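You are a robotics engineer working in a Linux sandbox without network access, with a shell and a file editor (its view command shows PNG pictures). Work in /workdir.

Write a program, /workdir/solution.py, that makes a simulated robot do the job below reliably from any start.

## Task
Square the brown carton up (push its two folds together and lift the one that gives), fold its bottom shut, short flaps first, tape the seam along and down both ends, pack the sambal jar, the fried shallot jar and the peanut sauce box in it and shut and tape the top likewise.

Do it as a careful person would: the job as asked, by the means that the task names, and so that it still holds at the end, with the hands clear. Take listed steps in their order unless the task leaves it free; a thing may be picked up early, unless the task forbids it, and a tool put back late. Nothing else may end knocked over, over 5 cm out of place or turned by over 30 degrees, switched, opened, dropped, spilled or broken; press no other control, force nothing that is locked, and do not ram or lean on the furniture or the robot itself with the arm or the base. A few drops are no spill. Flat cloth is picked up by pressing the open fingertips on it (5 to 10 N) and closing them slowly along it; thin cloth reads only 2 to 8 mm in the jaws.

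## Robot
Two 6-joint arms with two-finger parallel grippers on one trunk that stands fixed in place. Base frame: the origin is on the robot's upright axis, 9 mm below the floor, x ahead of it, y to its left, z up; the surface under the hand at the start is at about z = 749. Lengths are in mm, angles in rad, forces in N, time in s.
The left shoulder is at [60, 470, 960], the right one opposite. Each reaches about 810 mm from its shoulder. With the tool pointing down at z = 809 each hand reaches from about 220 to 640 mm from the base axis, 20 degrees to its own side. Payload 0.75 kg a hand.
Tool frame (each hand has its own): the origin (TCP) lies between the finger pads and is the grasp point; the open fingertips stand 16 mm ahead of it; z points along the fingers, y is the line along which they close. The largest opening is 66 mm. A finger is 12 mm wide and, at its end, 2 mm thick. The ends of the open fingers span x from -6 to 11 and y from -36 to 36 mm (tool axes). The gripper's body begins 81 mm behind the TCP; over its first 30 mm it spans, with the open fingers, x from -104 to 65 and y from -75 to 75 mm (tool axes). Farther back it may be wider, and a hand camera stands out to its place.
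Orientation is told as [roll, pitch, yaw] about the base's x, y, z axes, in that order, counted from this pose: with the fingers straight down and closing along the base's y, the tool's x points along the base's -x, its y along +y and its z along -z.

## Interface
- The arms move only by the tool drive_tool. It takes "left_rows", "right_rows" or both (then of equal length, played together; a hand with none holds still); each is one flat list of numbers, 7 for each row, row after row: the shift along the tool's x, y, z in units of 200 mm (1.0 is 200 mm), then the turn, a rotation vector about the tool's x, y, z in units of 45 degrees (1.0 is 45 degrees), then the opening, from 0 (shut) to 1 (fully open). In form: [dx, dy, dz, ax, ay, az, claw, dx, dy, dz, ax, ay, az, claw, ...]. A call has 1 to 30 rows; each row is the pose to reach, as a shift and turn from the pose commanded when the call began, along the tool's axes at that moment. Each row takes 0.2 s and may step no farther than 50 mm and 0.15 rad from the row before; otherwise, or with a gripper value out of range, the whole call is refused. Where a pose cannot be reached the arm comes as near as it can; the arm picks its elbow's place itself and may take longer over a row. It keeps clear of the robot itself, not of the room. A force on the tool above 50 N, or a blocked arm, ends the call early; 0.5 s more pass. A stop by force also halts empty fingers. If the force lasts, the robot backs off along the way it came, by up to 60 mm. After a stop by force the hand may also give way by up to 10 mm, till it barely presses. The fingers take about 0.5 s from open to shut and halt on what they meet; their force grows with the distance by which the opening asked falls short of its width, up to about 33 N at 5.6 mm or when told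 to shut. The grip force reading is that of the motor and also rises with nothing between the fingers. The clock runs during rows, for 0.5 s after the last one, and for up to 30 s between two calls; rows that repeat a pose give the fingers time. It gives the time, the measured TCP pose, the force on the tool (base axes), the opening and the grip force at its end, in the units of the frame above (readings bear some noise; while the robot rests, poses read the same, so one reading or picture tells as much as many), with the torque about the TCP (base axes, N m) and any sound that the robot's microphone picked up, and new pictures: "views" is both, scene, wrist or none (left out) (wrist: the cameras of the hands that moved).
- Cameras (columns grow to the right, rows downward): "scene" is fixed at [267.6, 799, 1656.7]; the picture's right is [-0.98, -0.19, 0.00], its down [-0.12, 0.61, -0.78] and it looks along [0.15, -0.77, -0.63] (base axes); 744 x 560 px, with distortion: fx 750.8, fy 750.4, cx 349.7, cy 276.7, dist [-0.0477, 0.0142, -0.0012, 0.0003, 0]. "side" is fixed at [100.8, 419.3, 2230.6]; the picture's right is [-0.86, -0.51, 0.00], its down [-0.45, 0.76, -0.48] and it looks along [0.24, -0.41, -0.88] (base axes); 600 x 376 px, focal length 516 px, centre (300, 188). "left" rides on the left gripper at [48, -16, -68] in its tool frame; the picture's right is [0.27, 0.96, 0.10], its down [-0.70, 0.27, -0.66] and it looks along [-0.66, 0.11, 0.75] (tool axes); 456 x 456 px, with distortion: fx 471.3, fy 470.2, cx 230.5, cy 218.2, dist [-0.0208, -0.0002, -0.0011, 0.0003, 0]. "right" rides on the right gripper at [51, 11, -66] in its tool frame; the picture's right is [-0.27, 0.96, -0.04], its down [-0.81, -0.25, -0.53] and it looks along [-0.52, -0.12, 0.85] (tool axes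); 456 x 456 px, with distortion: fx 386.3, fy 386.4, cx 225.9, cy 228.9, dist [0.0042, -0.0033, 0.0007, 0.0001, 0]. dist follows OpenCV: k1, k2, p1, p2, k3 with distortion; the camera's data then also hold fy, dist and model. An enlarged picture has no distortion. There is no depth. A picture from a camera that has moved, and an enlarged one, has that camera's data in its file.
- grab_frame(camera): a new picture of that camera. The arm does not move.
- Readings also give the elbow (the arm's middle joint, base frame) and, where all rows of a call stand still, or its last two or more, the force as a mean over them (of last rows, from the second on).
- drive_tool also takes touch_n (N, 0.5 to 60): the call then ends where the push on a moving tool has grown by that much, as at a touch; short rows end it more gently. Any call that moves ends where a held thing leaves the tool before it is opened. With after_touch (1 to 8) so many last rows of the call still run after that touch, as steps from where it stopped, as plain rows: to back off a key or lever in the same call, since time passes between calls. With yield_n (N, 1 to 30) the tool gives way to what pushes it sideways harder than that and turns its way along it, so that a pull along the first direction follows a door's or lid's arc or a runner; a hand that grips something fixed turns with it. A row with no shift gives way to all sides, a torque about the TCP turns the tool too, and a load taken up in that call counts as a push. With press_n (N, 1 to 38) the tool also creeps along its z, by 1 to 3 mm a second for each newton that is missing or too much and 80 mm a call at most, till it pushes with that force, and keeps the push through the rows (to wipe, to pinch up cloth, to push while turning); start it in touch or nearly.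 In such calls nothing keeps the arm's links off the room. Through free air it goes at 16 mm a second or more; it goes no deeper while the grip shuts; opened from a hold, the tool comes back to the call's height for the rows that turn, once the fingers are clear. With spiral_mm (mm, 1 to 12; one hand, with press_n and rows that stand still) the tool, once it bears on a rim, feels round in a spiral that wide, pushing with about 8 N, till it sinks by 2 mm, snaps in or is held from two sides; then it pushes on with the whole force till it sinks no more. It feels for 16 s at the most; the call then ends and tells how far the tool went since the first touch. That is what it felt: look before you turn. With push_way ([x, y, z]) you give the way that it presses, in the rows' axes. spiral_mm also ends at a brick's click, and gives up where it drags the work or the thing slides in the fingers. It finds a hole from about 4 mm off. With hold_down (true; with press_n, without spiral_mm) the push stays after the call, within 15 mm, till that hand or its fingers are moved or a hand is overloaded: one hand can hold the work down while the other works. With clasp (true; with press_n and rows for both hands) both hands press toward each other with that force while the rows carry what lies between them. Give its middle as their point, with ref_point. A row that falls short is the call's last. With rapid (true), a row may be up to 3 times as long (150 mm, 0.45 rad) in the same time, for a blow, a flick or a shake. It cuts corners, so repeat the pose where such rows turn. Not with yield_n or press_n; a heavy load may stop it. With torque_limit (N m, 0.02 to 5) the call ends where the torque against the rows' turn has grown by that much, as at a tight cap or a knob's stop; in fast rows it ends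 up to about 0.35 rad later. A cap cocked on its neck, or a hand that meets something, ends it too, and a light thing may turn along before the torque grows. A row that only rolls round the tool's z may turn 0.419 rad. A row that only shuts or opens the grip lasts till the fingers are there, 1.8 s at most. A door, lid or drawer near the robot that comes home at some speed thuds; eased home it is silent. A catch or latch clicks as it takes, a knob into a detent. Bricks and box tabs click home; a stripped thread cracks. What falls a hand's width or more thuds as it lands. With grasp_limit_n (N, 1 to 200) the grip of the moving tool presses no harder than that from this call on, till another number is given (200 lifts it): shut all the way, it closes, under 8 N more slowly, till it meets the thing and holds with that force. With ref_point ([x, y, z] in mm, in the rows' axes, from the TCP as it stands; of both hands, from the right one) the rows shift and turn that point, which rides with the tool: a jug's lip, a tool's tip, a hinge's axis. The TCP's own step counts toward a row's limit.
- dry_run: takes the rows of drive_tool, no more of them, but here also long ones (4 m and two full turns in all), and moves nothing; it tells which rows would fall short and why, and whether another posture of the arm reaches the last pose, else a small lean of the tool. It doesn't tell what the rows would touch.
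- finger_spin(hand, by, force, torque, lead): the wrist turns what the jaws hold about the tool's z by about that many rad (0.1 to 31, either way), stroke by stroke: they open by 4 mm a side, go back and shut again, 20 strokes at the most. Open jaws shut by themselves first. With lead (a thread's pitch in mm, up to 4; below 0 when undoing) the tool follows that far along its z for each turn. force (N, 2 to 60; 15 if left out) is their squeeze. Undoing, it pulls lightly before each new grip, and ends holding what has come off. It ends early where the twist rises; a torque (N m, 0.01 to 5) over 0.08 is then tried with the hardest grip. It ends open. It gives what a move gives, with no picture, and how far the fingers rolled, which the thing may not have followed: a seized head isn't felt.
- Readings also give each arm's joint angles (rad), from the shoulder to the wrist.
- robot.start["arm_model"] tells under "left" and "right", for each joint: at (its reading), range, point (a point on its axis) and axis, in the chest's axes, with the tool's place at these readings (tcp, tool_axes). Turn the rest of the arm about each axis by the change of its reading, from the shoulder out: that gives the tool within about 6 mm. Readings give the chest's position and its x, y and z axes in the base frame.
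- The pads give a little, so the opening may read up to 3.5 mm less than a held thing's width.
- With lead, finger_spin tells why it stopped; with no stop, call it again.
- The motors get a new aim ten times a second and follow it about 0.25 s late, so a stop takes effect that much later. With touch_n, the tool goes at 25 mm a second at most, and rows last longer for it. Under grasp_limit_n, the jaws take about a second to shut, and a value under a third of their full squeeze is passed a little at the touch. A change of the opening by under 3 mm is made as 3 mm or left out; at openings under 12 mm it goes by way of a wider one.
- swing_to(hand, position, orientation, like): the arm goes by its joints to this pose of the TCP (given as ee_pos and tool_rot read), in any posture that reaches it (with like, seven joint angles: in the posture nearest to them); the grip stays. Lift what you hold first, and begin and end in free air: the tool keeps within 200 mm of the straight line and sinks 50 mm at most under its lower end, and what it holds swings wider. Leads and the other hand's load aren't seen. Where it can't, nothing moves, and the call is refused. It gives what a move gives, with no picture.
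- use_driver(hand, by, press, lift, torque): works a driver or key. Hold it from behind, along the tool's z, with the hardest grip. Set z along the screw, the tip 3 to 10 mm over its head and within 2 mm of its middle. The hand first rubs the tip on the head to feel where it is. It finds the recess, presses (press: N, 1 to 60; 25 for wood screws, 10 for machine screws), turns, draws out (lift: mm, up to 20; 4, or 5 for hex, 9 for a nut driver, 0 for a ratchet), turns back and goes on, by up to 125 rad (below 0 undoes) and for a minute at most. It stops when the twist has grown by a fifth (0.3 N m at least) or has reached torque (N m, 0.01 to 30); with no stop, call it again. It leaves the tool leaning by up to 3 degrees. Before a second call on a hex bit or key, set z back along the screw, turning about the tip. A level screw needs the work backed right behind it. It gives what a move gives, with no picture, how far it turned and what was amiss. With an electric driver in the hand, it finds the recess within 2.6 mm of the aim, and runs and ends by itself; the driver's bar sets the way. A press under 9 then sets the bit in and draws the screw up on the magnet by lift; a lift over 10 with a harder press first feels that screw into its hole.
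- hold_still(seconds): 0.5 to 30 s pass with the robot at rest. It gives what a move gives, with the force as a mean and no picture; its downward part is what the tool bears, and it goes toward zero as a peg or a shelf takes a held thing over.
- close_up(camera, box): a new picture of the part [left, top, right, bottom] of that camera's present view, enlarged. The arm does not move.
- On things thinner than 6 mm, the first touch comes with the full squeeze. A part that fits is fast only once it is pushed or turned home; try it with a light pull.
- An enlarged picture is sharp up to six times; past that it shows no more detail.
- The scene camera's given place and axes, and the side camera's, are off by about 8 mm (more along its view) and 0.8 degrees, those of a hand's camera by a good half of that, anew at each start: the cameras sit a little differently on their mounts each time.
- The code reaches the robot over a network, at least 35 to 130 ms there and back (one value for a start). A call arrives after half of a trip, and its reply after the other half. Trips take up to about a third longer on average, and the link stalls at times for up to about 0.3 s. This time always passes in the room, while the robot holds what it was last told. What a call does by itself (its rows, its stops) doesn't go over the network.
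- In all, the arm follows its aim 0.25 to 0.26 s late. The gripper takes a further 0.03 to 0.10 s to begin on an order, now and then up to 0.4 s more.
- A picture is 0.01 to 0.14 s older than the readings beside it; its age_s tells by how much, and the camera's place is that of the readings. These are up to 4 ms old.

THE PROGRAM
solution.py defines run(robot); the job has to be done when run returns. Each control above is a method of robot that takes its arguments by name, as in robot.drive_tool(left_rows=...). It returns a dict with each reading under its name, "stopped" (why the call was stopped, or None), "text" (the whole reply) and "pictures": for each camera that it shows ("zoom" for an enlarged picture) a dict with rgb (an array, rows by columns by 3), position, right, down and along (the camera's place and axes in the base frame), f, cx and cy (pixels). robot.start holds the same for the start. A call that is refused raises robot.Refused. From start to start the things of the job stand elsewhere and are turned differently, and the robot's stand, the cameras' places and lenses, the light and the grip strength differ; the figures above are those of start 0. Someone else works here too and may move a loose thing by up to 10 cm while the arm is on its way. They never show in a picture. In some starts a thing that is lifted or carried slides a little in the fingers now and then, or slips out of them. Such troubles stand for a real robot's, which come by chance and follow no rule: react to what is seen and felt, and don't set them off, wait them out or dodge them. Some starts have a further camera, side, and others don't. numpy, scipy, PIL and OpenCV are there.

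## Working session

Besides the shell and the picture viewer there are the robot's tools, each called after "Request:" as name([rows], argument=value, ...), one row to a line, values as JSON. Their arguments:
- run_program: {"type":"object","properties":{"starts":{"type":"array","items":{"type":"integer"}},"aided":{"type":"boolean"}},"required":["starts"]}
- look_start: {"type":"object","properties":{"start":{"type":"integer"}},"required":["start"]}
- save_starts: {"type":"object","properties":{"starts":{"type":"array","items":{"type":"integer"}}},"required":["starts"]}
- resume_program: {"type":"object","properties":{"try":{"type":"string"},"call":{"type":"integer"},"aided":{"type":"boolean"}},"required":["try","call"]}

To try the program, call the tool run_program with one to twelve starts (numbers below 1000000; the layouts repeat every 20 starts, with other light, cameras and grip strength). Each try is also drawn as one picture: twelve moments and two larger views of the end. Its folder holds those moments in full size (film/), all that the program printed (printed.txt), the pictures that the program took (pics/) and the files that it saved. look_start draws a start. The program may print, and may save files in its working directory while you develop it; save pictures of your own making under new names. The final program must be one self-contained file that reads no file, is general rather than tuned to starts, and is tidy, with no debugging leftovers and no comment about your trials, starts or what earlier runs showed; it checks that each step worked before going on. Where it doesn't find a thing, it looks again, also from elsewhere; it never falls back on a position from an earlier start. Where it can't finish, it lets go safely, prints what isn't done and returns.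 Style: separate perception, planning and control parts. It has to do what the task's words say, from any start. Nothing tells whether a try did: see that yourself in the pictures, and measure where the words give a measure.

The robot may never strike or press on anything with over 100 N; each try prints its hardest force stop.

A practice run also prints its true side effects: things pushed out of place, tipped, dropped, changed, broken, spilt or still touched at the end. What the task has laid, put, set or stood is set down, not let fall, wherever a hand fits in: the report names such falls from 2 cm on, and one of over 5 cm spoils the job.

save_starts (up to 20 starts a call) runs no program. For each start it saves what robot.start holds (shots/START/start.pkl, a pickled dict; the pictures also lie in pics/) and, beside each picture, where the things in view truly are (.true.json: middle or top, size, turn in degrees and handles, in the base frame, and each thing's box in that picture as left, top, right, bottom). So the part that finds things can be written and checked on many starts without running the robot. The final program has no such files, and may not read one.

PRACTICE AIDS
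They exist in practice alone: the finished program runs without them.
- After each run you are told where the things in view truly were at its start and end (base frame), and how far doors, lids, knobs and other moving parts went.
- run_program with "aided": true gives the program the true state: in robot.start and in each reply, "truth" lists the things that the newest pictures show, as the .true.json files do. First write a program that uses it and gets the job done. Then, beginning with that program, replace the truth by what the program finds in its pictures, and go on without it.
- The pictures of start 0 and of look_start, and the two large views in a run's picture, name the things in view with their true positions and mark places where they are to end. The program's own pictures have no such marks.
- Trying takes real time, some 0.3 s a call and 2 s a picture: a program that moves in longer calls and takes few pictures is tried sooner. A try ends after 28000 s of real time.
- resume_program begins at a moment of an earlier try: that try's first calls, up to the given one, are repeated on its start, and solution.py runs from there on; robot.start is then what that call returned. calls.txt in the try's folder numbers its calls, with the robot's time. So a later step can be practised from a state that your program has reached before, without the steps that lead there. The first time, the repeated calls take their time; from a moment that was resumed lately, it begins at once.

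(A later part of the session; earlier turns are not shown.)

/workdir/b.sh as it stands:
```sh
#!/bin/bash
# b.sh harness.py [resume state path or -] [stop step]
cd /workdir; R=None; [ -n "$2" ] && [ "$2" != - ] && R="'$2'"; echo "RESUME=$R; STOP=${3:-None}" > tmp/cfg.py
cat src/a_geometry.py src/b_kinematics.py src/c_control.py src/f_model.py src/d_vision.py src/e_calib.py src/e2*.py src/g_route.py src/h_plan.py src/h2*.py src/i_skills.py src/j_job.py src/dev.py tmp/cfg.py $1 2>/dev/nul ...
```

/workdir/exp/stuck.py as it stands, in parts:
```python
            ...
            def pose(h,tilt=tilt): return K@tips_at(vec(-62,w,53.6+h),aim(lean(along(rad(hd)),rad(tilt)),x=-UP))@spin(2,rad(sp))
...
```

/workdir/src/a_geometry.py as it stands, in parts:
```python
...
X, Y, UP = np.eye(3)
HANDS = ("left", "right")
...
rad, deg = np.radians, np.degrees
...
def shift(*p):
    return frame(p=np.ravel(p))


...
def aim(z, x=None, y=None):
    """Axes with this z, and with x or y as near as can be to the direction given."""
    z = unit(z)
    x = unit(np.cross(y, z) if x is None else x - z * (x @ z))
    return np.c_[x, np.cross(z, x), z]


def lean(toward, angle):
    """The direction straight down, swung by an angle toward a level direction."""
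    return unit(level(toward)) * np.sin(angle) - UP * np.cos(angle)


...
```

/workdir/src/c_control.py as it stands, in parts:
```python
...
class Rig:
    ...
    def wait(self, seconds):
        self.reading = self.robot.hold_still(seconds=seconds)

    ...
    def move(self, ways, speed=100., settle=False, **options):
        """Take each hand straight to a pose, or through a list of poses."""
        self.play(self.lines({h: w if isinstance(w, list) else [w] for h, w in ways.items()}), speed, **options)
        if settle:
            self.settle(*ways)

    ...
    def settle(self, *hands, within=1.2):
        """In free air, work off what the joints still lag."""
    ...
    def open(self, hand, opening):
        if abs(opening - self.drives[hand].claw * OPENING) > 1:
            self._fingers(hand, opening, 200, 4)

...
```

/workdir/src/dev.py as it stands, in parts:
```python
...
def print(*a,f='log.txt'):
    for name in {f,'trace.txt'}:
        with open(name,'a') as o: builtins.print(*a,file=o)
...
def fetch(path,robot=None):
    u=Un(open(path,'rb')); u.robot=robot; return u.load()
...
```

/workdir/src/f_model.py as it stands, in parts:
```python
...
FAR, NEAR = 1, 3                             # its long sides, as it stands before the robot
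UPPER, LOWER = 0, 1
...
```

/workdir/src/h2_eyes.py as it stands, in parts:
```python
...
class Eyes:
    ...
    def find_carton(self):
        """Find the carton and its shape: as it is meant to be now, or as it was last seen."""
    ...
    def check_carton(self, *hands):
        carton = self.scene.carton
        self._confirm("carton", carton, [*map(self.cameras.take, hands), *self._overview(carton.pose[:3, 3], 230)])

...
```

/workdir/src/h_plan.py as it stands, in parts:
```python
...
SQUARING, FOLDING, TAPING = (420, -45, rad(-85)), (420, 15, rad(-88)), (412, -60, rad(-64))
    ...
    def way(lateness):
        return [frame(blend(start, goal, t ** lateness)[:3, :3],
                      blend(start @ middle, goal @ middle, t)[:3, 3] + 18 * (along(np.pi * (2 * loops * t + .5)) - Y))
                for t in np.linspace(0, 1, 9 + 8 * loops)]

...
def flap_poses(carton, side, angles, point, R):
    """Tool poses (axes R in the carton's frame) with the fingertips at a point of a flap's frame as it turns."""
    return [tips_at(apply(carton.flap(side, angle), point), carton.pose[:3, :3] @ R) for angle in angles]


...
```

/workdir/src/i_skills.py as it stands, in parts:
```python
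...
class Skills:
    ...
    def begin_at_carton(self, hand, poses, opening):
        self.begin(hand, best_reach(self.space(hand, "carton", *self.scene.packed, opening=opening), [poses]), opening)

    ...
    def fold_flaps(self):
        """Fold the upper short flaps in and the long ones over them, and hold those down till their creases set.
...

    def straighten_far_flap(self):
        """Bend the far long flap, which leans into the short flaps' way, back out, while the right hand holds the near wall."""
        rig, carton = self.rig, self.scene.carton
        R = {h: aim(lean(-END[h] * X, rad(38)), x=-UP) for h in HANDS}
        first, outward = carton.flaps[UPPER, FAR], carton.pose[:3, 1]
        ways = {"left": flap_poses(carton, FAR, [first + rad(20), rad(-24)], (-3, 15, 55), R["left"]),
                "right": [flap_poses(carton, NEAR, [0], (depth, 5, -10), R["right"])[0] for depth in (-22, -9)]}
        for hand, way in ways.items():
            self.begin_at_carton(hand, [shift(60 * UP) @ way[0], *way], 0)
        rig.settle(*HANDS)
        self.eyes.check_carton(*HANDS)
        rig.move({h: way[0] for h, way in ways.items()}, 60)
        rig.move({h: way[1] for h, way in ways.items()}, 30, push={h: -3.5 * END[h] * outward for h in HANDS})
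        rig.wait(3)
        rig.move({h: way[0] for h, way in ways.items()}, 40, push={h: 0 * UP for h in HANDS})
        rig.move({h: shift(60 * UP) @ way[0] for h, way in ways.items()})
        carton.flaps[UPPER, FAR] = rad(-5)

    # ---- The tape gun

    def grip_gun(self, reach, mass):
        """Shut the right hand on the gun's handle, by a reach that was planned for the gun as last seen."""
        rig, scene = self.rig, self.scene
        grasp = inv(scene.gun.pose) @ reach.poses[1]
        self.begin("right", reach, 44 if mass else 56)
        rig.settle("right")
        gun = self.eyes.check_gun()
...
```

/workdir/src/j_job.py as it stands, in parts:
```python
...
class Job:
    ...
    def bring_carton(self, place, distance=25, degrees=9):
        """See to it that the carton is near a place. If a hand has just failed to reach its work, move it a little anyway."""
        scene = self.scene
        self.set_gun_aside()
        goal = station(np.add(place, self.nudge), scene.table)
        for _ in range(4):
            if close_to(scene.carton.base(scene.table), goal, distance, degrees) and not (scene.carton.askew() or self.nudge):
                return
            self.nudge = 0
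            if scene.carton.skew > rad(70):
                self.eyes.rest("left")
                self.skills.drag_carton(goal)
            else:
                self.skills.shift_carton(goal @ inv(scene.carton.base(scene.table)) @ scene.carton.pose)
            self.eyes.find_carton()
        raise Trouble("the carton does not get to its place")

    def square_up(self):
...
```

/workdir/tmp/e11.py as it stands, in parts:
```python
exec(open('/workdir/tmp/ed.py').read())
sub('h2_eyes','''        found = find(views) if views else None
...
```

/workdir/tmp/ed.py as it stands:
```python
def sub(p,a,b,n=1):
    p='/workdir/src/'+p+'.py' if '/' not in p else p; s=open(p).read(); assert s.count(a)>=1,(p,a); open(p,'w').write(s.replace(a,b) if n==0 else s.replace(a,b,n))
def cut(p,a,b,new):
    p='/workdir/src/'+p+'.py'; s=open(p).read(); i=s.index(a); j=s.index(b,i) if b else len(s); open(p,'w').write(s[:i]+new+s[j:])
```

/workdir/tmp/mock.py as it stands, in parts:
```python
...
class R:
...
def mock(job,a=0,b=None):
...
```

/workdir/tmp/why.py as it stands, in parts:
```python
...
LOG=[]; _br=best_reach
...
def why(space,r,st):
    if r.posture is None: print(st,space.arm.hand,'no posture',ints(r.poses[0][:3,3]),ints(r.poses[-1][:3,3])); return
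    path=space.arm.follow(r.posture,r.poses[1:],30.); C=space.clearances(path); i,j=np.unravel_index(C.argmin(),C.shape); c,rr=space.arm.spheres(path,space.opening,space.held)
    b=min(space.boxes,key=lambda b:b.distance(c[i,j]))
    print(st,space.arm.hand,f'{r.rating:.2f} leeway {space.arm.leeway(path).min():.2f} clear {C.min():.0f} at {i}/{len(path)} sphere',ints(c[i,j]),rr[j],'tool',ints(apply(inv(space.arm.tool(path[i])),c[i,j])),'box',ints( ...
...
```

```bash
cd /workdir && cat src/h_plan.py
```

```text
# ======================================================================================
# Planning: where things go
# ======================================================================================

# Places (x, y, heading) for the carton at which both arms reach all that a step needs.
SQUARING, FOLDING, TAPING = (420, -45, rad(-85)), (420, 15, rad(-88)), (412, -60, rad(-64))
NUDGES = (-12, -8, rad(-2)), (-18, 0, rad(3)), (8, 10, rad(-3))      # from those, for when something is in a hand's way
GUN_AT_EASE, GUN_ROLLING = (430, -590, rad(20)), (470, -480, rad(-5))
SLOTS = {BOX: 0, JARS[0]: 1, JARS[1]: -1}    # along the carton, in the order of packing
REST = {hand: frame(TOOL_DOWN, (300, -640 * END[hand], 1060)) for hand in HANDS}


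def station(place, z):
    return planar(*place[:2], z, place[2])


def work_zone(table):
    """Boxes round what the carton and the hands sweep low over the table."""
    spans = [(SQUARING, (-245, -125, 0), (250, 125, 200)), (SQUARING, (0, -35, 0), (385, 35, 200)),
             (FOLDING, (-165, -140, 0), (165, 125, 200)), (FOLDING, (-232, -78, 55), (232, 78, 200)),
             (FOLDING, (-220, -35, 0), (220, 35, 200)), (FOLDING, (-365, -32, 62), (365, 32, 200)),
             (TAPING, (-125, -90, 0), (125, 90, 200)), (TAPING, (-295, -30, 0), (285, 30, 200))]
    return [Box.spanning(low, high, station(place, table)) for place, low, high in spans]


def room_round(box, boxes):
    """How far a box is from some others."""
    grid = np.meshgrid(*[np.linspace(-h, h, int(h / 12) + 2) for h in box.half])
    points = apply(box.pose, np.stack(grid, -1).reshape(-1, 3))
    return min(other.distance(points).min() for other in boxes)


def berth(good):
    """Spheres that cover a good and the open fingers beside it; at a jar, those may turn to wherever there is room."""
    fingers = [(0, 0 if good.round else side * 47, good.size[2]) for side in (-1, 1)]
    return np.r_[good.spheres(), np.c_[apply(good.pose, fingers), [20, 20]]]


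def out_of_zone(good, zone):
    """How far a good stands aside from those boxes of the work zone that reach down to it."""
    return min((box.distance(vec(x, y, box.pose[2, 3])) - radius + 5 for x, y, _, radius in good.spheres() for box in zone
                if box.pose[2, 3] - box.half[2] < good.pose[2, 3] + good.size[2] + 8), default=np.inf)


def spots(scene, good, zone, places):
    """Poses on the bare table for a good, each with the room that it has there."""
    boxes = scene.boxes("table", good.name)
    for (x, y), yaw in itertools.product(places, (0,) if good.round else (0, np.pi / 2)):
        there = replace(good, pose=planar(x, y, scene.table, heading(scene.corner[:, 0]) + yaw))
        centres, radii = np.hsplit(berth(there), [3])
        to_edge = inside(scene.corner, centres[:2]).min() - good.size[1] / 2
        if to_edge > 0:
            to_things = min((box.distance(centres) - radii[:, 0]).min() for box in boxes)
            yield min(to_edge + 5, to_things + 5, out_of_zone(there, zone)), there


def plan_parking(scene, arm, *anyway):
    """The goods that have to be moved (some named ones anyway), at places out of the work zone from where an arm can pack them."""
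    zone, options = work_zone(scene.table), []

    def in_reach(place, slack=0):
        return 270 - slack < norm(place[:2] - arm.shoulder[:2]) < (590 if SLOTS[good.name] > 0 else 548) + slack

    for good in scene.loose_goods():
        places = filter(in_reach, itertools.product(range(280, 660, 12), range(120, 480, 12)))
        found = [(min(room, 30) - norm(there.pose[:3, 3] - good.pose[:3, 3]) / 200, there)
                 for room, there in spots(scene, good, zone, places)]
        if in_reach(good.pose[:, 3], 12) and not good.fallen() and good.name not in anyway:
            found.append((min(out_of_zone(good, zone) + 10, 40), good))
        found.sort(key=lambda option: -option[0])
        options.append(found[:100] + found[100:400:5])
    require(all(options), "there is no room to set the goods aside")
    rooms = list(np.ix_(*[[room for room, _ in found] for found in options]))
    spheres = [np.array([berth(there) for _, there in found]) for found in options]
    for i, j in itertools.combinations(range(len(options)), 2):
        a, b = spheres[i][:, None, :, None], spheres[j][None, :, None]
        between = (norm(a[..., :2] - b[..., :2]) - a[..., 3] - b[..., 3]).min((2, 3))
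        rooms.append(np.minimum(between + 3, 32).reshape(np.broadcast_shapes(rooms[i].shape, rooms[j].shape)))
    moves = sum(np.ix_(*[[float(there is not scene.goods[there.name]) for _, there in found] for found in options]))
    worth = -5 * np.log(sum(np.exp(-room / 5) for room in rooms)) - 4 * moves
    places = [found[k][1] for found, k in zip(options, np.unravel_index(worth.argmax(), worth.shape))]
    return sorted((there for there in places if there is not scene.goods[there.name]),
                  key=lambda there: (not there.round, norm(scene.goods[there.name].pose[:3, 3] - arm.shoulder)))


def gun_room(pose, boxes):
    return min(room_round(box, boxes) for box in Gun(pose).boxes())


def plan_gun_aside(scene):
    """The nearest pose toward the right arm's side at which the gun is out of the work zone."""
    poses = [blend(scene.gun.pose, station(GUN_AT_EASE, scene.table), t) for t in (0, .4, .6, .8, 1)]
    zone = work_zone(scene.table)
    return max(poses, key=lambda pose: min(15, gun_room(pose, zone)))


def plan_drag(scene, goal):
    """Poses of the flat carton's middle as its base goes to a pose, turning it where there is room.

    It turns with the fingertips only while it slides, so a short way is drawn out into loops.
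    """
    start, middle, boxes = scene.carton.base(scene.table), shift(BLANK.OFFSET * X), scene.boxes("table", "carton")
    distance, angle = gap(start @ middle, goal @ middle)
    loops = max(0, int(np.ceil((400 * angle - distance) / 110)))

    def way(lateness):
        return [frame(blend(start, goal, t ** lateness)[:3, :3],
                      blend(start @ middle, goal @ middle, t)[:3, 3] + 18 * (along(np.pi * (2 * loops * t + .5)) - Y))
                for t in np.linspace(0, 1, 9 + 8 * loops)]

    def room(poses):
        return sum(min(20, room_round(Box(pose, vec(*BLANK.HALF, 10)), boxes)) for pose in poses)

    return max(map(way, (1, 3, .5)), key=room)


# ======================================================================================
# Planning: how the hands take hold and move
# ======================================================================================

@dataclass
class Reach:
    """Tool poses for one hand, how well its arm goes through them, and its posture at the first."""
    rating: float
    posture: np.ndarray
    poses: list


def best_reach(space, ways, room=20.):
    return max((Reach(*space.rate(poses, room), poses) for poses in ways), key=lambda reach: reach.rating)


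def grip_on(good, tilt, roll=0.):
    """Tool pose in a good's frame, leaning toward its x and rolled across that: round its top, or round a fallen jar's middle."""
    depth = good.size[2] / 2 if good.fallen() else (14 if good.round else 19) * (1 - tilt / 6)
    return tips_at(vec(5 * np.sin(tilt), 0, good.size[2] - depth), expm(roll * X) @ aim(lean(X, tilt), y=Y))


def plan_grasp(space, good, grip, look=True):
    """The way down to a good: from high above it, perhaps by a pose to look from, by just above it, to round it."""
    outward = heading(good.pose[:3, 3] - space.arm.shoulder) - heading(good.pose[:, 0])
    if good.fallen():
        yaws = rad([0, 20, -20])
    elif good.round:
        yaws = outward + rad([0, 30, -30, 60, -60, 90, -90, 135, -135])
    else:
        yaws = sorted((0, np.pi), key=lambda yaw: abs(wrap(yaw - outward)))
    ways = [[shift(z * UP) @ good.pose @ spin(2, yaw) @ grip for z in (110, 42 + 40 * abs(grip[2, 1]), 0)] for yaw in yaws]
    return best_reach(space, [[above, *[hover @ shift(20 * X)] * look, hover, grasp] for above, hover, grasp in ways], 15)


def way_round(hover, grasp):
    """The last of the way down to a good. A rolled hand brings its lower finger to the good's side before the upper one passes."""
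    upper = grasp[2, 1] * level(grasp[:3, 1])
    return [shift(-22 * upper) @ hover, *[shift(z * UP + far * upper) @ grasp for z, far in ((12, -22), (10, 14), (0, 14))]]


@dataclass
class Carry:
    """The ways of a hand down to a good and to a new place for it, and the good as it is to stand there."""
    hand: str
    pick: Reach
    put: Reach
    there: Good

    @property
    def rating(self):
        return min(self.pick.rating, self.put.rating)


def plan_carry(space, good, there):
    """How a hand carries a good to a new place, leaning no more than it has to."""
    tilts, rolls = (55, 66, 90, 110, 125) if good.fallen() else (0, 20, 40, 55), (0,) if good.round else (0, 22, -22)
    plans = []
    for tilt, roll in itertools.product(rad(tilts), rad(rolls)):
        grip = grip_on(good, tilt, roll)
        plan = Carry(space.arm.hand, plan_grasp(space, good, grip), plan_grasp(space, there, grip, look=False), there)
        plans.append((min(plan.rating, .25 if roll else 1) / (1 + tilt), plan))
    return max(plans, key=lambda plan: plan[0])[1]


def plan_handover(scene, spaces, good):
    """How a hand carries a good to between both arms, or None. A fallen jar that neither can stand up is turned on the way."""
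    found = sorted(spots(scene, good, [], itertools.product(range(330, 540, 24), range(-60, 300, 24))),
                   key=lambda spot: norm(spot[1].pose[:2, 3] - (400, 20)) / 10 - min(spot[0], 40))
    places = [there for room, there in found[:6] if room > 5]
    options = [("right", there) for there in places] + [("left", there) for there in places[:2]]
    if good.fallen():
        options += [(hand, moved(there, 0, 0, yaw).toppled())
                    for there in places[:2] for yaw in rad([135, 90, 180, 45, 225]) for hand in HANDS]
    plans = (plan_carry(spaces[hand], good, there) for hand, there in options)
    return next((plan for plan in plans if plan.rating > .12), None)


def plan_pull(scene, spaces, good):
    """A hand, its reach and the outcome for drawing a far box nearer under the fingertips; lengthwise, so that it does not tip."""
    plans, top = [], apply(good.pose, good.size[2] * UP)
    for step in (along(angle) for angle in rad(np.arange(105, 256, 15))):
        places = [replace(good, pose=shift(distance * step) @ good.pose) for distance in (35, 70, 110)]
        room = min(room_round(place.box(), scene.boxes("table", good.name)) for place in places)
        for (hand, space), tilt in itertools.product(spaces.items(), rad([35, 48, 60])):
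            R = aim(lean(top - space.arm.shoulder, tilt), x=-UP)
            touch = tips_at(top - 6 * R[:, 0], R)
            reach = best_reach(space, [[shift(50 * UP) @ touch, touch, shift(110 * step) @ touch]], 15)
            worth = min(reach.rating, .4, room / 30) * (abs(step @ good.pose[:3, 0]) - step[0])
            plans.append((worth, hand, reach, places[-1]))
    return max(plans, key=lambda plan: plan[0])[1:]


def plan_packing(space, carton, good):
    """How the left hand carries a good into the carton.

    The box stands across the middle and a jar at each end; to reach the right end, the hand
    leans. Its wide parts stay over the side whose flap is bent open.
    """
    slot, inner = SLOTS[good.name], Carton.HALF[0] - Carton.BOARD / 2
    place = (slot * (inner - max(good.size[0] / 2, 28) - 5), -18) if slot else (0, -12)
    floor = 2 * Carton.BOARD - Carton.OUTER[2]
    there = replace(good, pose=carton.pose @ planar(*place, floor, heading(slot * X if slot else -Y)))
    plans = []
    for tilt in rad([15, 22, 30] if slot > 0 else [0]):
        grip, inward = grip_on(there, tilt), -(slot or 1) * carton.pose[:3, 0]
        way = [shift(z * UP + d * inward) @ there.pose @ grip for z, d in ((188, 22 if slot else 55), (90, 22), (55, 0), (0, 0))]
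        plans.append(Carry("left", plan_grasp(space, good, grip), best_reach(space, [way], 4), there))
    return max(plans, key=lambda plan: plan.rating)


def stop_pose(base, tilt, height=0.):
    """The left hand with its fingertips' edges at the flat carton's left fold."""
    R = aim(lean(X, tilt), x=-X)
    return base @ tips_at(vec(-114, 0, height) - 6 * R[:, 0], R)


def scoop_pose(base, place, height, toward):
    """The right hand, pointing in a direction, with its outer fingertip at a place along the flat carton."""
    R = aim(toward, x=-Y)
    return base @ tips_at(vec(place, 0, height) + OPENING / 2 * R[:, 1], R)


def turning_path(start, goal, roll, lift):
    """Poses of the carton from one to another, lifted and rolled about its length by an angle on the way."""
    top = max(start[2, 3], goal[2, 3]) + lift
    raised = [shift((top - pose[2, 3]) * UP) @ pose for pose in (start, goal @ spin(0, -roll))]
    shares = np.linspace(0, 1, 3 + int(abs(roll) / .3))
    return [start, *[blend(*raised, t) @ spin(0, t * roll) for t in shares], goal]


def clasp_poses(hand, path, line, offset, tilt):
    """Tool poses that bring the open fingertips to a short wall of the carton, keep them there along its path, and leave.

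    The fingertips lie along a line, at an offset from the wall's middle (both in the carton's
    frame). The hand rocks about that line, so that at either end it leans by a tilt, or else
    comes from its own arm's side.
    """
    inward = -END[hand] * unit(X - line[0] * line)

    def rock(pose):
        toward = heading(pose[:3, :3] @ inward)
        aside = np.clip(wrap(END[hand] * rad(75) - toward), -.2, .2)
        wish = pose[:3, :3].T @ lean(along(toward + aside), tilt)
        return np.arctan2(np.cross(inward, wish) @ line, inward @ wish)

    rocks = np.linspace(rock(path[0]), rock(path[-1]), len(path) - 2)
    poses = [pose @ tips_at(offset + END[hand] * (Carton.OUTER[0] + 6 * abs(np.sin(r))) * X, expm(r * line) @ aim(inward, y=line))
             for pose, r in zip(path, [rocks[0], *rocks, rocks[-1]])]
    come, leave = (END[hand] * pose[:3, 0] for pose in (path[0], path[-1]))
    return [shift(22 * come + 10 * UP) @ poses[0], *poses, shift(12 * leave) @ poses[-1], shift(35 * leave + 50 * UP) @ poses[-1]]


def plan_clasp(spaces, start, goals, rolls, lift, line, offset):
    """The first of some goals to which the carton can well be carried between both hands, and each hand's reach for that.

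    Steep hands reach farther than level ones, but it would slip from them, so they only slide it.
    """
    plans, holds = [], [(81, lift)] + ([] if any(rolls) else [(58, 0), (42, 0), (27, 0)])
    for (tilt, height), goal, roll in itertools.product(holds, goals, rolls):
        path = turning_path(start, goal, roll, height)
        reaches = {h: best_reach(spaces[h], [clasp_poses(h, path, way, offset, rad(tilt)) for way in (line, -line)], 8) for h in HANDS}
        plans.append((min(reach.rating for reach in reaches.values()), goal, reaches))
        if roll == rolls[-1] and max(plan[0] for plan in plans) > .15:
            break
    return max(plans, key=lambda plan: plan[0])[1:]


def straddle_pose(carton, hand, place, roll, opening):
    """A hand with its lower fingertip over a short flap and its upper finger outside the far long flap.

    place is that fingertip's distance from the carton's middle and its height over the long flaps' hinges.
    While the flaps stand, the two hands push a little out of line, against the tube's bent to fall flat.
    """
    end, pitch = END[hand], rad(32)
    across = np.cos(roll) * Y + np.sin(roll) * vec(-end * np.sin(pitch), 0, np.cos(pitch))
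    lower = vec(end * place[0], 28 + end * np.clip(place[1] / 8, 0, 3), Carton.HINGE[1] + place[1])
    return carton.pose @ tips_at(lower + across * (opening / 2 + 1), aim(lean(-end * X, np.pi / 2 - pitch), y=end * across))


def on_short_flap(angle, lever):
    """The place of a fingertip on a short flap's outer face."""
    return 100 - lever * np.sin(angle) + 5 * np.cos(angle), -3.8 + lever * np.cos(angle) + 5 * np.sin(angle)


def flap_poses(carton, side, angles, point, R):
    """Tool poses (axes R in the carton's frame) with the fingertips at a point of a flap's frame as it turns."""
    return [tips_at(apply(carton.flap(side, angle), point), carton.pose[:3, :3] @ R) for angle in angles]


def plan_laying(space, carton, side):
    """A long flap's angles as a shut hand lays it flat, and that hand's reach: two poses to come near, those, and three to ease off.

    Both hands work near the right end, or the one's push would turn the carton about the other.
    """
    first, offset = carton.flaps[UPPER, side], 50 if side == NEAR else -50
    angles = np.linspace(first, np.pi / 2, int((np.pi / 2 - first) / .3) + 2)
    leans = [(45, 42), (35, 42), (40, 35), (35, 28)] if side == NEAR else [(190, 42), (200, 50), (190, 58)]
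    ways = []
    for (toward, tilt), x in itertools.product(rad(leans), (-UP, UP)):
        R = aim(lean(along(toward), tilt), x=x)
        near = flap_poses(carton, side, [first], (26 + 20 * max(0, -np.sin(first)), offset, 58), R)[0]
        ways.append([near @ shift(-45 * UP), near, *flap_poses(carton, side, angles, (6, offset, 53), R),
                     *flap_poses(carton, side, rad([75, 60, 45]), (8, offset, 53), R)])
    return angles, best_reach(space, ways, 10)


def astride_pose(carton, height):
    """The left hand with one fingertip on each long flap."""
    return carton.pose @ tips_at(vec(-55, 0, 53.6 + height), aim(lean(X, rad(30)), x=-X))


def steadying_pose(carton, height):
    """The left hand on the carton's far edge, beside the gun's way. It bears on both fingertips, as one would pierce the board."""
    return carton.pose @ tips_at(vec(-60, 55 + height / 2, 58 + height), aim(lean(along(rad(-49)), rad(58)), x=-UP))


def taping_pose(carton, place, height, pitch):
    """Tool pose that hangs the gun over the seam, with its roller's axis at a place along the carton and a height."""
    R = np.c_[-UP, X, -Y] @ spin(2, -pitch)[:3, :3]
    return carton.pose @ frame(R, vec(place, 0, height) - R @ Gun.ROLLER)


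def gun_lift(gun, table, ease):
    """Poses of the gun from lying to hanging from its handle.

    Lifted flat it would tip in the fingers, so it is first slid toward where the arm is at
    ease, and stood up on its roll's rim.
    """
    spot = blend(gun.pose, station(GUN_AT_EASE, table), ease)

    def rolled(angle, height):
        return shift(height * UP) @ spot @ about(Gun.ROLL + Gun.ROLL_RADIUS * Y, -rad(angle) * X)

    return [gun.pose, *map(rolled, (0, 20, 45, 70, 85), (0, -3, -3, -1, 60)),
            rolled(90, 170) @ about(Gun.GRASP[:3, 3], rad(60) * UP)]


def plan_gun_roll(space, gun, table):
    """The way down to a fallen gun's handle and on with it, rolling it on its edge till it tips a quarter turn toward its plate."""
    edge, turns = {1: ((64, 6), (58, 45)), 2: ((64, 54), (82, 76)), 3: ((-62, 3), (-55, -42))}[gun.quarters]
    edge, downs = vec(Gun.ROLL[0], *edge), (-gun.pose[2, :3], -spin(0, gun.quarters * np.pi / 2)[:3, 2])
    here, ways = planar(*apply(gun.pose, edge)[:2], table, heading(gun.pose[:, 0])), []
    for ease, turn, down, x in itertools.product((0, .5, 1), rad(turns), downs, (-X, X)):
        pivot, grasp = blend(here, station(GUN_ROLLING, table), ease), tips_at(vec(-62, -18, 29) + 8 * down, aim(down, x=x))
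        poses = [gun.pose @ grasp, pivot @ inv(here) @ gun.pose @ grasp]
        poses += [pivot @ spin(0, t * turn - gun.quarters * np.pi / 2) @ shift(-edge) @ grasp for t in (.3, .65, 1)]
        ways.append([poses[0] @ shift(-60 * UP), *poses, shift(10 * UP) @ poses[-1] @ shift(-55 * UP)])
    return best_reach(space, ways, 6)


def gun_by_carton(scene):
    return bool(gun_room(scene.gun.pose, scene.carton.panels()) < 50)


def plan_gun_slide(scene, space, goal):
    """The way down to the gun's handle and on with it over the table toward a level frame, as far as one hold takes it.

    Where the gun lies far off or by the carton, the hand leans, takes the handle's end, or first draws it away.
    """
    def room(path):
        return sum(min(10, gun_room(pose, others), inside(scene.corner, pose[:3, 3]) - 30) for pose in path[1:])

    gun, others, reaches = scene.gun, scene.boxes("table", "gun"), []
    base, steps = gun.base(goal[2, 3]), [far * along(yaw) for far in (70, 150) for yaw in rad([-135, -90, 180, -45])]
    path = max(([gun.pose, *(blend(shift(step) @ base, goal, t) @ inv(base) @ gun.pose for t in np.linspace(0, 1, 6))]
                for step in [0 * X] + steps * gun_by_carton(scene)), key=room)
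    forward, outward = base[:3, 0], gun.pose[:3, 3] - space.arm.shoulder
    leans = [-UP, *(lean(toward, tilt) for tilt in rad([25, 45]) for toward in (forward, -forward)), lean(outward, rad(35))]
    for count, z, x, side in itertools.product((7, 5, 3), leans, (-38, -85, -130), (1, -1)):
        grasp = inv(gun.pose) @ tips_at(apply(gun.pose, (x, -18, 29)) - 7 * UP, aim(z, y=side * base[:3, 1]))
        reaches.append(best_reach(space, [[shift(70 * UP) @ gun.pose @ grasp, *(pose @ grasp for pose in path[:count])]], 10))
        if reaches[-1].rating > .2:
            break
    return max(reaches, key=lambda reach: reach.rating)


def plan_gun_lift(space, gun, table):
    """The way down to the gun and on with it until it hangs."""
    reaches = []
    for ease in (0, .35, .7, 1):
        poses = [pose @ Gun.GRASP for pose in gun_lift(gun, table, ease)]
        reaches.append(best_reach(space, [[shift(70 * UP) @ poses[0], *poses]], 15))
    return max(reaches, key=lambda reach: min(reach.rating, .6))
```

```bash
cd /workdir && cat src/f_model.py; grep -n "def lean" -A8 src/a_geometry.py; grep -n "def aim" -A14 src/a_geometry.py; cat tmp/why.py tmp/ed.py; cat tmp/states.txt
```

```text
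# ======================================================================================
# Models of the things
# ======================================================================================

SIDES = (X, Y, -X, -Y)                       # outward from a carton's walls; even ones are short
END = {"left": -1, "right": 1}               # the end of the carton at which each hand works
FAR, NEAR = 1, 3                             # its long sides, as it stands before the robot
UPPER, LOWER = 0, 1
JARS, BOX = ("sambal jar", "fried shallot jar"), "peanut sauce box"      # the jar with the redder lid first


@dataclass
class Carton:
    """The carton as a tube. Its frame lies in its middle, with x along its length and z along the tube.

    flaps holds how far each flap is folded in, at the +z end and at the -z end; skew is how
    far the short walls lean toward +x from the wall at -y.
    """
    pose: np.ndarray
    flaps: np.ndarray = field(default_factory=lambda: np.zeros((2, 4)))
    skew: float = 0.

    BOARD, FLAP = 3.6, 71.2
    HALF = vec(101.8, 71.8, 0)               # to the middle of the board
    HINGE = (44.2, 48.)                      # along z, for short and long flaps
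    SPAN = (67.2, 97.3)                      # half of their widths
    OUTER = vec(103.6, 73.6, 50.)            # half of its size when shut
    RIM = HINGE[1] + FLAP

    @classmethod
    def lying(cls, base, skew):
        """The tube on a long wall, given a level frame on the table under that wall's middle."""
        return cls(base @ shift(cls.OUTER[1] * UP) @ spin(0, np.pi / 2), skew=skew)

    def base(self, table):
        return planar(*self.pose[:2, 3], table, heading(self.pose[:, 0]))

    def standing(self):
        return self.pose[2, 2] > .7

    def folded(self):
        """Whether the upper short flaps lie under the long ones, which spring half open till they are taped."""
        return (self.flaps[UPPER] > rad([65, 30, 65, 30])).all()

    def jammed(self):
        """Whether the upper far flap leans in so far that a short one, which still stands, would catch on it."""
        return self.flaps[UPPER, FAR] > rad(1.5) and self.flaps[UPPER, ::2].min() < rad(12)

    def shut(self, end):
        return self.flaps[end].min() > rad(80)

    def askew(self):
        """Whether it stands open at both ends and so far out of square that a push on its short flaps would flatten it."""
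        return self.standing() and not self.folded() and not self.shut(LOWER) and self.skew > rad(1.5)

    def contains(self, good):
        return self.standing() and Box(self.pose, self.OUTER).distance(good.box().pose[:3, 3]) <= 0

    def turned_over(self):
        """The same carton with its frame's z toward its other end."""
        return Carton(self.pose @ spin(0, np.pi), self.flaps[::-1, [0, 3, 2, 1]])

    def wall(self, side):
        """Frame in the middle of a wall, with x outward and z along the tube."""
        shear = np.array([[1, np.sin(self.skew), 0], [0, np.cos(self.skew), 0], [0, 0, 1]])
        foot = -self.HALF * Y
        middle = foot + shear @ (SIDES[side] * self.HALF - foot)
        return self.pose @ planar(*middle, heading(SIDES[side]) - (0 if side % 2 else self.skew))

    def flap(self, side, angle=None, end=UPPER):
        """Frame in the middle of a flap's hinge, with x out of its outer face and z along the flap."""
        angle = self.flaps[end, side] if angle is None else angle
        return self.wall(side) @ spin(0, end * np.pi) @ shift(0, 0, self.HINGE[side % 2]) @ spin(1, -angle)

    def panels(self):
        """Its four walls and eight flaps."""
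        half = self.BOARD / 2
        walls = [Box(self.wall(s), vec(half, self.HALF[1 - s % 2], self.HINGE[s % 2])) for s in range(4)]
        return walls + [Box.spanning((-half, -self.SPAN[s % 2], 0), (half, self.SPAN[s % 2], self.FLAP), self.flap(s, end=e))
                        for e in (UPPER, LOWER) for s in range(4)]

    def bounds(self):
        corners = apply(inv(self.pose), np.concatenate([panel.corners() for panel in self.panels()]))
        return Box.spanning(corners.min(0), corners.max(0), self.pose)


@dataclass
class Good:
    """A jar or box to be packed. Its frame lies under its middle, with x along a box's long side."""
    name: str
    pose: np.ndarray
    size: np.ndarray
    round: bool

    LID = .85                        # of a jar's width

    def fallen(self):
        return self.pose[2, 2] < .7

    def toppled(self):
        """The jar on its side, with its middle over the same spot and its lid toward its frame's x."""
        return replace(self, pose=self.pose @ shift(-self.size[2] / 2, 0, self.size[0] / 2) @ spin(1, np.pi / 2))

    def box(self):
        return (Drum if self.round else Box)(self.pose @ shift(self.size[2] / 2 * UP), self.size / 2)

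    def spheres(self):
        radius = self.size[1] / 2 + 5
        ends = vec(0, 0, self.size[2] / 2 - 20) if self.round else vec(self.size[0] / 2 - 20, 0, 0)
        return np.c_[apply(self.box().pose, [-ends, ends]), [radius, radius]]


@dataclass
class Gun:
    """The tape gun. As it lies on its plate, its frame is under its middle, with x from handle to head.

    After a fall it may rest rolled about that x by some quarter turns.
    """
    pose: np.ndarray
    quarters: int = 0

    ROLLER, ROLLER_RADIUS = vec(141.5, -49.5, 29), 12.
    ROLL, ROLL_RADIUS = vec(36, 9.5, 0), 54.
    TAPE = 48.                       # its width
    MASS, BALANCE = .4, vec(25, 0, 29)
    GRASP = tips_at(vec(-38, -18, 22), TOOL_DOWN)
    HANDLE = Box.spanning((-153, -28.5, 13), (-22, -7, 44))

    @classmethod
    def rests(cls, base):
        """The gun in each way it can rest on a level frame: on either side, on its roller, or at any pitch on its roll's rim."""
        ways = [(0, np.eye(4)), (2, shift(58 * UP)), (3, shift(45 * UP) @ spin(1, rad(-6.4)))]
        ways += [(1, shift(cls.ROLL_RADIUS * UP) @ spin(1, pitch) @ shift(-cls.ROLL[0], 0, cls.ROLL[1]))
                 for pitch in rad(np.linspace(-21.5, 49, 10))]
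        return [cls(base @ pose @ spin(0, -quarters * np.pi / 2), quarters) for quarters, pose in ways]

    def base(self, table):
        return planar(*self.pose[:2, 3], table, heading(self.pose[:, 0]))

    def boxes(self):
        spans = [((-18, -45, 0), (90, 64, 56)), ((80, -62, 0), (154, -10, 58)), ((-153, -30, 0), (-18, -6, 46))]
        return [Box.spanning(*span, self.pose) for span in spans]

    def spheres(self):
        spheres = np.r_[[(*(self.ROLL + 32 * along(a) + 29 * UP), 30) for a in np.arange(8) * np.pi / 4],
                        *[beads((135, -42, z, 20), (105, -28, z, 22), 2) for z in (14, 44)],
                        beads((-140, -18, 29, 20), (-30, -18, 29, 20), 6)]
        return np.c_[apply(self.pose, spheres[:, :3]), spheres[:, 3]]


def inside(corner, points):
    """How far points lie inside the table's edges that meet in its near left corner."""
    return (apply(inv(corner), points)[..., :2] * [1, -1]).min(-1)


@dataclass
class Scene:
    """What is known of the table and the things on it."""
    table: float
    fixtures: list                   # boxes round what is to be left alone
    carton: Carton = None
    gun: Gun = None
    goods: dict = field(default_factory=dict)
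    packed: list = field(default_factory=list)
    corner: np.ndarray = None        # frame in the table's near left corner
    gun_home: np.ndarray = None      # where the gun lay when it was first taken
    in_hand: str = None

    def loose_goods(self):
        return [good for name, good in self.goods.items() if name not in self.packed]

    def boxes(self, *but):
        but = (*but, self.in_hand)
        things = {name: [good.box()] for name, good in self.goods.items()}
        things["table"] = [Box.spanning((150, -1200, 0), (1500, 900, self.table))]
        things["carton"] = self.carton.panels() if self.carton else []
        things["gun"] = self.gun.boxes() if self.gun else []
        return self.fixtures + [box for name, boxes in things.items() if name not in but for box in boxes]
143:def lean(toward, angle):
144-    """The direction straight down, swung by an angle toward a level direction."""
145-    return unit(level(toward)) * np.sin(angle) - UP * np.cos(angle)
146-
147-
148-CORNERS = np.array(list(itertools.product((-1., 1.), repeat=3)))
149-
150-
151-@dataclass
136:def aim(z, x=None, y=None):
137-    """Axes with this z, and with x or y as near as can be to the direction given."""
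138-    z = unit(z)
139-    x = unit(np.cross(y, z) if x is None else x - z * (x @ z))
140-    return np.c_[x, np.cross(z, x), z]
141-
142-
143-def lean(toward, angle):
144-    """The direction straight down, swung by an angle toward a level direction."""
145-    return unit(level(toward)) * np.sin(angle) - UP * np.cos(angle)
146-
147-
148-CORNERS = np.array(list(itertools.product((-1., 1.), repeat=3)))
149-
150-
__name__='x'; exec(open('/workdir/tmp/mock.py').read())
def refix(job,run):
    d=fetch(glob.glob(f'/workdir/runs/{run}/see*fixtures.pkl')[-1]); job.scene.fixtures=find_fixtures(d['views'],*d['more'])
LOG=[]; _br=best_reach
def best_reach(space,ways,room=20.):
    r=_br(space,ways,room); LOG.append((space,r,[f.name for f in traceback.extract_stack()[-4:-1]])); return r
def why(space,r,st):
    if r.posture is None: print(st,space.arm.hand,'no posture',ints(r.poses[0][:3,3]),ints(r.poses[-1][:3,3])); return
    path=space.arm.follow(r.posture,r.poses[1:],30.); C=space.clearances(path); i,j=np.unravel_index(C.argmin(),C.shape); c,rr=space.arm.spheres(path,space.opening,space.held)
    b=min(space.boxes,key=lambda b:b.distance(c[i,j]))
    print(st,space.arm.hand,f'{r.rating:.2f} leeway {space.arm.leeway(path).min():.2f} clear {C.min():.0f} at {i}/{len(path)} sphere',ints(c[i,j]),rr[j],'tool',ints(apply(inv(space.arm.tool(path[i])),c[i,j])),'box',ints(b.pose[:3,3]),ints(b.half),round(b.distance(c[i,j])-rr[j]))
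if len(sys.argv)>1:
  for path in sys.argv[2:]:
    job,i,n,T=fetch('/workdir/runs/'+path,R())
    if glob.glob('/workdir/runs/'+path.split('/')[0]+'/see*fixtures.pkl'): refix(job,path.split('/')[0])
    LOG.clear(); m=mock(job,i); print(path,m,[(g.name[:4],ints(g.pose[:2,3]),round(deg(heading(g.pose[:,0])))) for g in job.scene.goods.values()])
    if m!='ok':
        for x in LOG[-int(sys.argv[1]):]: why(*x)
def sub(p,a,b,n=1):
    p='/workdir/src/'+p+'.py' if '/' not in p else p; s=open(p).read(); assert s.count(a)>=1,(p,a); open(p,'w').write(s.replace(a,b) if n==0 else s.replace(a,b,n))
def cut(p,a,b,new):
    p='/workdir/src/'+p+'.py'; s=open(p).read(); i=s.index(a); j=s.index(b,i) if b else len(s); open(p,'w').write(s[:i]+new+s[j:])
070_start20/state60.pkl 056_start1/state58.pkl 056_start2/state60.pkl 067_start43/state60.pkl 070_start4/state59.pkl 062_start25/state61.pkl 070_start6/state59.pkl 070_start27/state61.pkl 062_start28/state62.pkl 062_start29/state57.pkl 067_start10/state62.pkl 070_start31/state59.pkl 070_start32/state61.pkl 070_start13/state59.pkl 062_start34/state60.pkl 067_start15/state59.pkl 067_start56/state60.pkl 070_start17/state61.pkl 070_start18/state60.pkl 070_start19/state61.pkl 
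```

```bash
cd /workdir && cat > tmp/e1.py <<'E'
exec(open('/workdir/tmp/ed.py').read())
cut('i_skills','    def straighten_far_flap','    # ---- The tape gun','''    def straighten_far_flap(self):
        """Bend the far long flap, which leans into the short flaps' way, back out, while the right hand bears on the near rim."""
        rig, carton = self.rig, self.scene.carton
        angles, force = [carton.flaps[UPPER, FAR] + rad(20), rad(-24)], 3.5 * carton.pose[:3, 1]
        rim = flap_poses(carton, NEAR, [0], (-2, 10, 5), aim(lean(Y, rad(25)), x=-UP))[0]
        ways = {"left": flap_poses(carton, FAR, angles, (-3, 15, 55), aim(lean(X, rad(38)), x=-UP)), "right": [shift(15 * UP) @ rim, rim]}
        for hand, opening in (("left", 0), ("right", 40)):
            self.begin_at_carton(hand, [shift(60 * UP) @ ways[hand][0], *ways[hand]], opening)
        rig.settle(*HANDS)
        self.eyes.check_carton(*HANDS)
        rig.move({"left": ways["left"][0], "right": rim}, 50, push={"right": -9 * UP})
        rig.move({"left": ways["left"][1], "right": rim}, 30, push={"left": force, "right": -9 * UP - force})
        rig.wait(3)
        rig.move({h: way[0] for h, way in ways.items()}, 40, push={h: 0 * UP for h in HANDS})
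        rig.move({h: shift(60 * UP) @ way[0] for h, way in ways.items()})
        carton.flaps[UPPER, FAR] = rad(-5)

''')
sub('j_job','''            self.eyes.find_carton()
        self.skills.fold_flaps()''','''            self.eyes.find_carton()
            self.bring_carton(FOLDING)
        self.skills.fold_flaps()''')
E
python3 tmp/e1.py; ./b.sh exp/pert.py 075_start113/state540.pkl 10; cat tmp/mock.py; cat > tmp/m9.py <<'E'
__name__='x'; import sys; sys.argv=sys.argv[:1]; exec(open('/workdir/tmp/why.py').read())
job,i,n,T=fetch('/workdir/runs/075_start113/state540.pkl',R())
job.scene.carton.flaps[0,1]=rad(6)
print(mock(job,i))
for x in LOG[:3]: why(*x)
E
python3 tmp/m9.py
```

```text
"""offline dry run with a perfect robot and a world that follows the plans: python3 tmp/mock.py RUN/stateN.pkl ..."""
exec(open('/workdir/tmp/t2.py').read()); os.chdir('/tmp/mock')
Rig.joints=lambda s,h: s.drives[h].goal
Rig.opening=lambda s,h: s.drives[h].claw*66 or s.w.get(h,0)
def _grip(s,h,force=200): s.drives[h].claw=0; s.w[h]=21 if force==200 else 44; return s.w[h]
def _open(s,h,o): s.drives[h].claw=o/66; s.w[h]=0
Rig.restart=lambda *a,**k:None; Rig.grip=_grip; Rig.open=_open; Rig.w={}
Rig.lag=lambda s,h: vec(0,0,4*('depth' in sys._getframe(1).f_locals))
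class R:
    Refused=KeyError
    def __getattr__(s,n): return lambda **k: dict(stopped=None,text='',heard='rip')
Eyes._confirm=lambda s,n,t,v:t
for n in('find_box','find_jars','find_gun','find_packed','find_carton'): setattr(Eyes,n,lambda *a:None)
Eyes.check_hold=lambda s,*a:Gun.GRASP
Eyes._overview=lambda *a:[]; Cameras.take=lambda *a:None
RETRY=os.environ.get("RETRY")
def mock(job,a=0,b=None):
    for name,done,act in job.steps()[a:b]:
        try:
            job.nudge=0
            if RETRY: job.achieve(name,done,act)
            for k in range(4):
                if not done(): act()
            assert done()
        except Exception as e: return f'FAIL {name} {e!r} {[(f.name,f.lineno) for f in traceback.extract_tb(e.__traceback__)[1:]]}'
    return 'ok'
if __name__=='__main__':
  for path in sys.argv[1:]:
    job,i,n,T=fetch('/workdir/runs/'+path,R()); t0=time.time(); print(path,mock(job,i),round(time.time()-t0))
ok
['fold', 'straighten_far_flap', 'begin_at_carton'] left 1.00 leeway 0.44 clear 69 at 0/5 sphere (60,470,962) 55.0 tool (350,-393,-272) box (-109,0,419) (291,700,419) 69
['fold', 'straighten_far_flap', 'begin_at_carton'] right 1.00 leeway 0.55 clear 64 at 0/4 sphere (61,-470,957) 55.0 tool (257,-460,-142) box (-109,0,419) (291,700,419) 64
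['fold', 'fold_flaps', 'begin_at_carton'] left 1.00 leeway 0.53 clear 67 at 3/10 sphere (484,243,830) 18.0 tool (-98,11,-113) box (825,-150,372) (675,1050,372) 67
```

Request:
resume_program(try="075_start113", call=540, aided=true)

```text
start 113: the program ran to its end; ended at 1177 s after 79 calls; force stops 0; side effects: none; picture: runs/079_start113/film.png
truly, at the start (base frame, mm): brown carton middle [448.0, -126.0, 748.0], turned -114.0 degrees; sambal jar middle [492.0, 226.0, 784.0], turned -111.0 degrees; brown carton inside top [409.0, -108.0, 819.0], turned -114.0 degrees; fried shallot jar middle [443.0, 150.0, 784.0], turned -112.0 degrees; peanut sauce box middle [613.0, 175.0, 767.0], turned -124.0 degrees; brown carton left bottom flap middle [387.0, -65.0, 754.0], turned to 0.0 degrees (shut 90.0, open 0.0); brown carton front bottom flap middle [371.0, -91.0, 748.0], turned to 0.0 degrees (shut 90.0, open 0.0); brown carton back bottom flap middle [313.0, -218.0, 756.0], turned to 0.0 degrees (shut 90.0, open 0.0); brown carton left wall middle [460.0, -98.0, 754.0], turned to 2.0 degrees (shut 90.0, open 0.0); brown carton back wall middle [390.0, -253.0, 756.0], turned to 178.0 degrees (shut 90.0, open 0.0); brown carton left top flap middle [533.0, -131.0, 754.0], turned to 0.0 degrees (shut 90.0, open 0.0); brown carton front top flap middle [524.0, -160.0, 748.0], turned to 0.0 degrees (shut 90.0, open 0.0); brown carton back top flap middle [466.0, -288.0, 756.0], turned to 0.0 degrees (shut 90.0, open 0.0); red tape gun middle [440.0, -474.0, 775.0], turned 24.0 degrees
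truly, at the end (base frame, mm): brown carton middle [490.0, 7.0, 796.0], turned -87.0 degrees; sambal jar middle [404.0, -65.0, 791.0], turned -169.0 degrees; brown carton inside top [418.0, 4.0, 754.0], turned -87.0 degrees; fried shallot jar middle [400.0, 64.0, 791.0], turned 22.0 degrees; peanut sauce box middle [413.0, -2.0, 775.0], turned -177.0 degrees; brown carton right top flap middle [421.0, -63.0, 842.0], turned to 86.6 degrees (shut 90.0, open 0.0); brown carton left top flap middle [415.0, 70.0, 842.0], turned to 86.9 degrees (shut 90.0, open 0.0); brown carton back top flap middle [372.0, 1.0, 868.0], turned to 46.9 degrees (shut 90.0, open 0.0); brown carton left wall middle [413.0, 105.0, 796.0], turned to 89.7 degrees (shut 90.0, open 0.0); brown carton right wall middle [423.0, -98.0, 796.0], turned to 89.7 degrees (shut 90.0, open 0.0); brown carton front top flap middle [462.0, 6.0, 867.0], turned to 50.7 degrees (shut 90.0, open 0.0); brown carton back wall middle [346.0, 0.0, 796.0], turned to 90.3 degrees (shut 90.0, open 0.0); brown carton left bottom flap middle [415.0, 70.0, 751.0], turned to 89.7 degrees (shut 90.0, open 0.0); brown carton right bottom flap middle [421.0, -63.0, 751.0], turned to 89.7 degrees (shut 90.0, open 0.0); brown carton back bottom flap middle [382.0, 2.0, 748.0], turned to 90.0 degrees (shut 90.0, open 0.0); brown carton front bottom flap middle [454.0, 5.0, 748.0], turned to 90.0 degrees (shut 90.0, open 0.0)
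truly, parts that move: brown carton left bottom flap turns from 90 (shut) to 0 (open) degrees: 0 at the start, 0 to 89.7 on the way, 89.7 at the end; brown carton front bottom flap turns from 90 (shut) to 0 (open) degrees: 0 at the start, 0 to 90.1 on the way, 90 at the end; brown carton back bottom flap turns from 90 (shut) to 0 (open) degrees: 0 at the start, 0 to 90 on the way, 90 at the end; brown carton left wall turns from 90 (shut) to 0 (open) degrees: 2 at the start, 2 to 89.7 on the way, 89.7 at the end; brown carton back wall turns from 90 (shut) to 0 (open) degrees: 178 at the start, 90.3 to 178 on the way, 90.3 at the end; brown carton left top flap turns from 90 (shut) to 0 (open) degrees: 0 at the start, -0.4 to 97.7 on the way, 86.9 at the end; brown carton front top flap turns from 90 (shut) to 0 (open) degrees: 0 at the start, -28.2 to 90.3 on the way, 50.7 at the end; brown carton back top flap turns from 90 (shut) to 0 (open) degrees: 0 at the start, -62.2 to 90.4 on the way, 46.9 at the end
```

```bash
cd /workdir && R=$(ls runs | tail -1); cat runs/$R/log.txt; grep -n "straig" runs/$R/trace.txt | cut -c1-200
```

```text
   straightened C(422,11,796) y-89 t0 s0 f(0,-13,0,-62)
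  perturbed 562 C(422,11,796) y-89 t0 s0 f(0,-13,0,-62) samb(407,-58,791)t0 shal(406,72,791)t0 sauc(417,5,775)t90 tape(443,-539,775)t0
562-619 fold 163s C(418,4,796) y-87 t0 s0 f(87,51,87,47)  
1:[541] straig:2677 C(424,11,796) y-89 t0 s0 f(0,0,0,-62) |l e(0,0,0) p(0,0,0) o0 
2:[542] straig:2677 C(424,11,796) y-89 t0 s0 f(0,0,0,-62) |l e(0,0,-1) p(0,0,0) o0 
3:[543] straig:2677 C(424,11,796) y-89 t0 s0 f(0,0,0,-62) |r e(2,1,-1) p(0,0,0) o40 
4:[544] straig:2677 C(424,11,796) y-89 t0 s0 f(0,0,0,-62) |r e(0,1,1) p(0,0,0) o40 
5:[545] straig:2678 C(424,11,796) y-89 t0 s0 f(0,0,0,-62) |r e(-1,0,-4) p(0,0,0) o40 
6:[546] straig:2678 C(424,11,796) y-89 t0 s0 f(0,0,0,-62) |r e(0,0,1) p(0,0,0) o40 
8:[550] straig:2680 C(423,11,796) y-89 t0 s0 f(0,0,0,-62) |l e(0,-1,1) p(0,0,0) o0 |r e(7,-5,-1) p(0,0,-9) o40 
9:[551] straig:2681 C(423,10,796) y-89 t0 s0 f(0,-28,0,-62) |l e(-1,-2,1) p(3,0,0) o0 |r e(8,-5,-1) p(-3,0,-9) o40 
10:[552] straig:2682 C(423,10,796) y-89 t0 s0 f(0,-28,0,-62) 
11:[553] straig:2683 C(422,11,796) y-89 t0 s0 f(0,-13,0,-62) |l e(1,-1,1) p(0,0,0) o0 |r e(-1,2,2) p(0,0,0) o40 
12:[554] straig:2684 C(422,11,796) y-89 t0 s0 f(0,-13,0,-62) |l e(-1,0,-1) p(0,0,0) o0 |r e(-1,0,1) p(0,0,0) o40 
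13:   straightened C(422,11,796) y-89 t0 s0 f(0,-13,0,-62)
```

```bash
cd /workdir && sed -i 's/rad(20), rad(-24)\]/rad(20), rad(-21)]/' src/i_skills.py && ./b.sh exp/real.py && cp -r src old/src_ctx15a
time python3 tmp/why.py 2 $(cut -d' ' -f1-3 tmp/states.txt) | cut -c1-150
```

```text
070_start20/state60.pkl ok [('pean', '(408,15)', -178), ('samb', '(404,-53)', -88), ('frie', '(400,81)', 92)]
056_start1/state58.pkl ok [('samb', '(404,-53)', -88), ('frie', '(400,81)', 92), ('pean', '(408,15)', -178)]
056_start2/state60.pkl ok [('samb', '(404,-53)', -88), ('frie', '(400,81)', 92), ('pean', '(408,15)', -178)]
real	0m48.649s
user	0m48.504s
sys	0m0.186s
```

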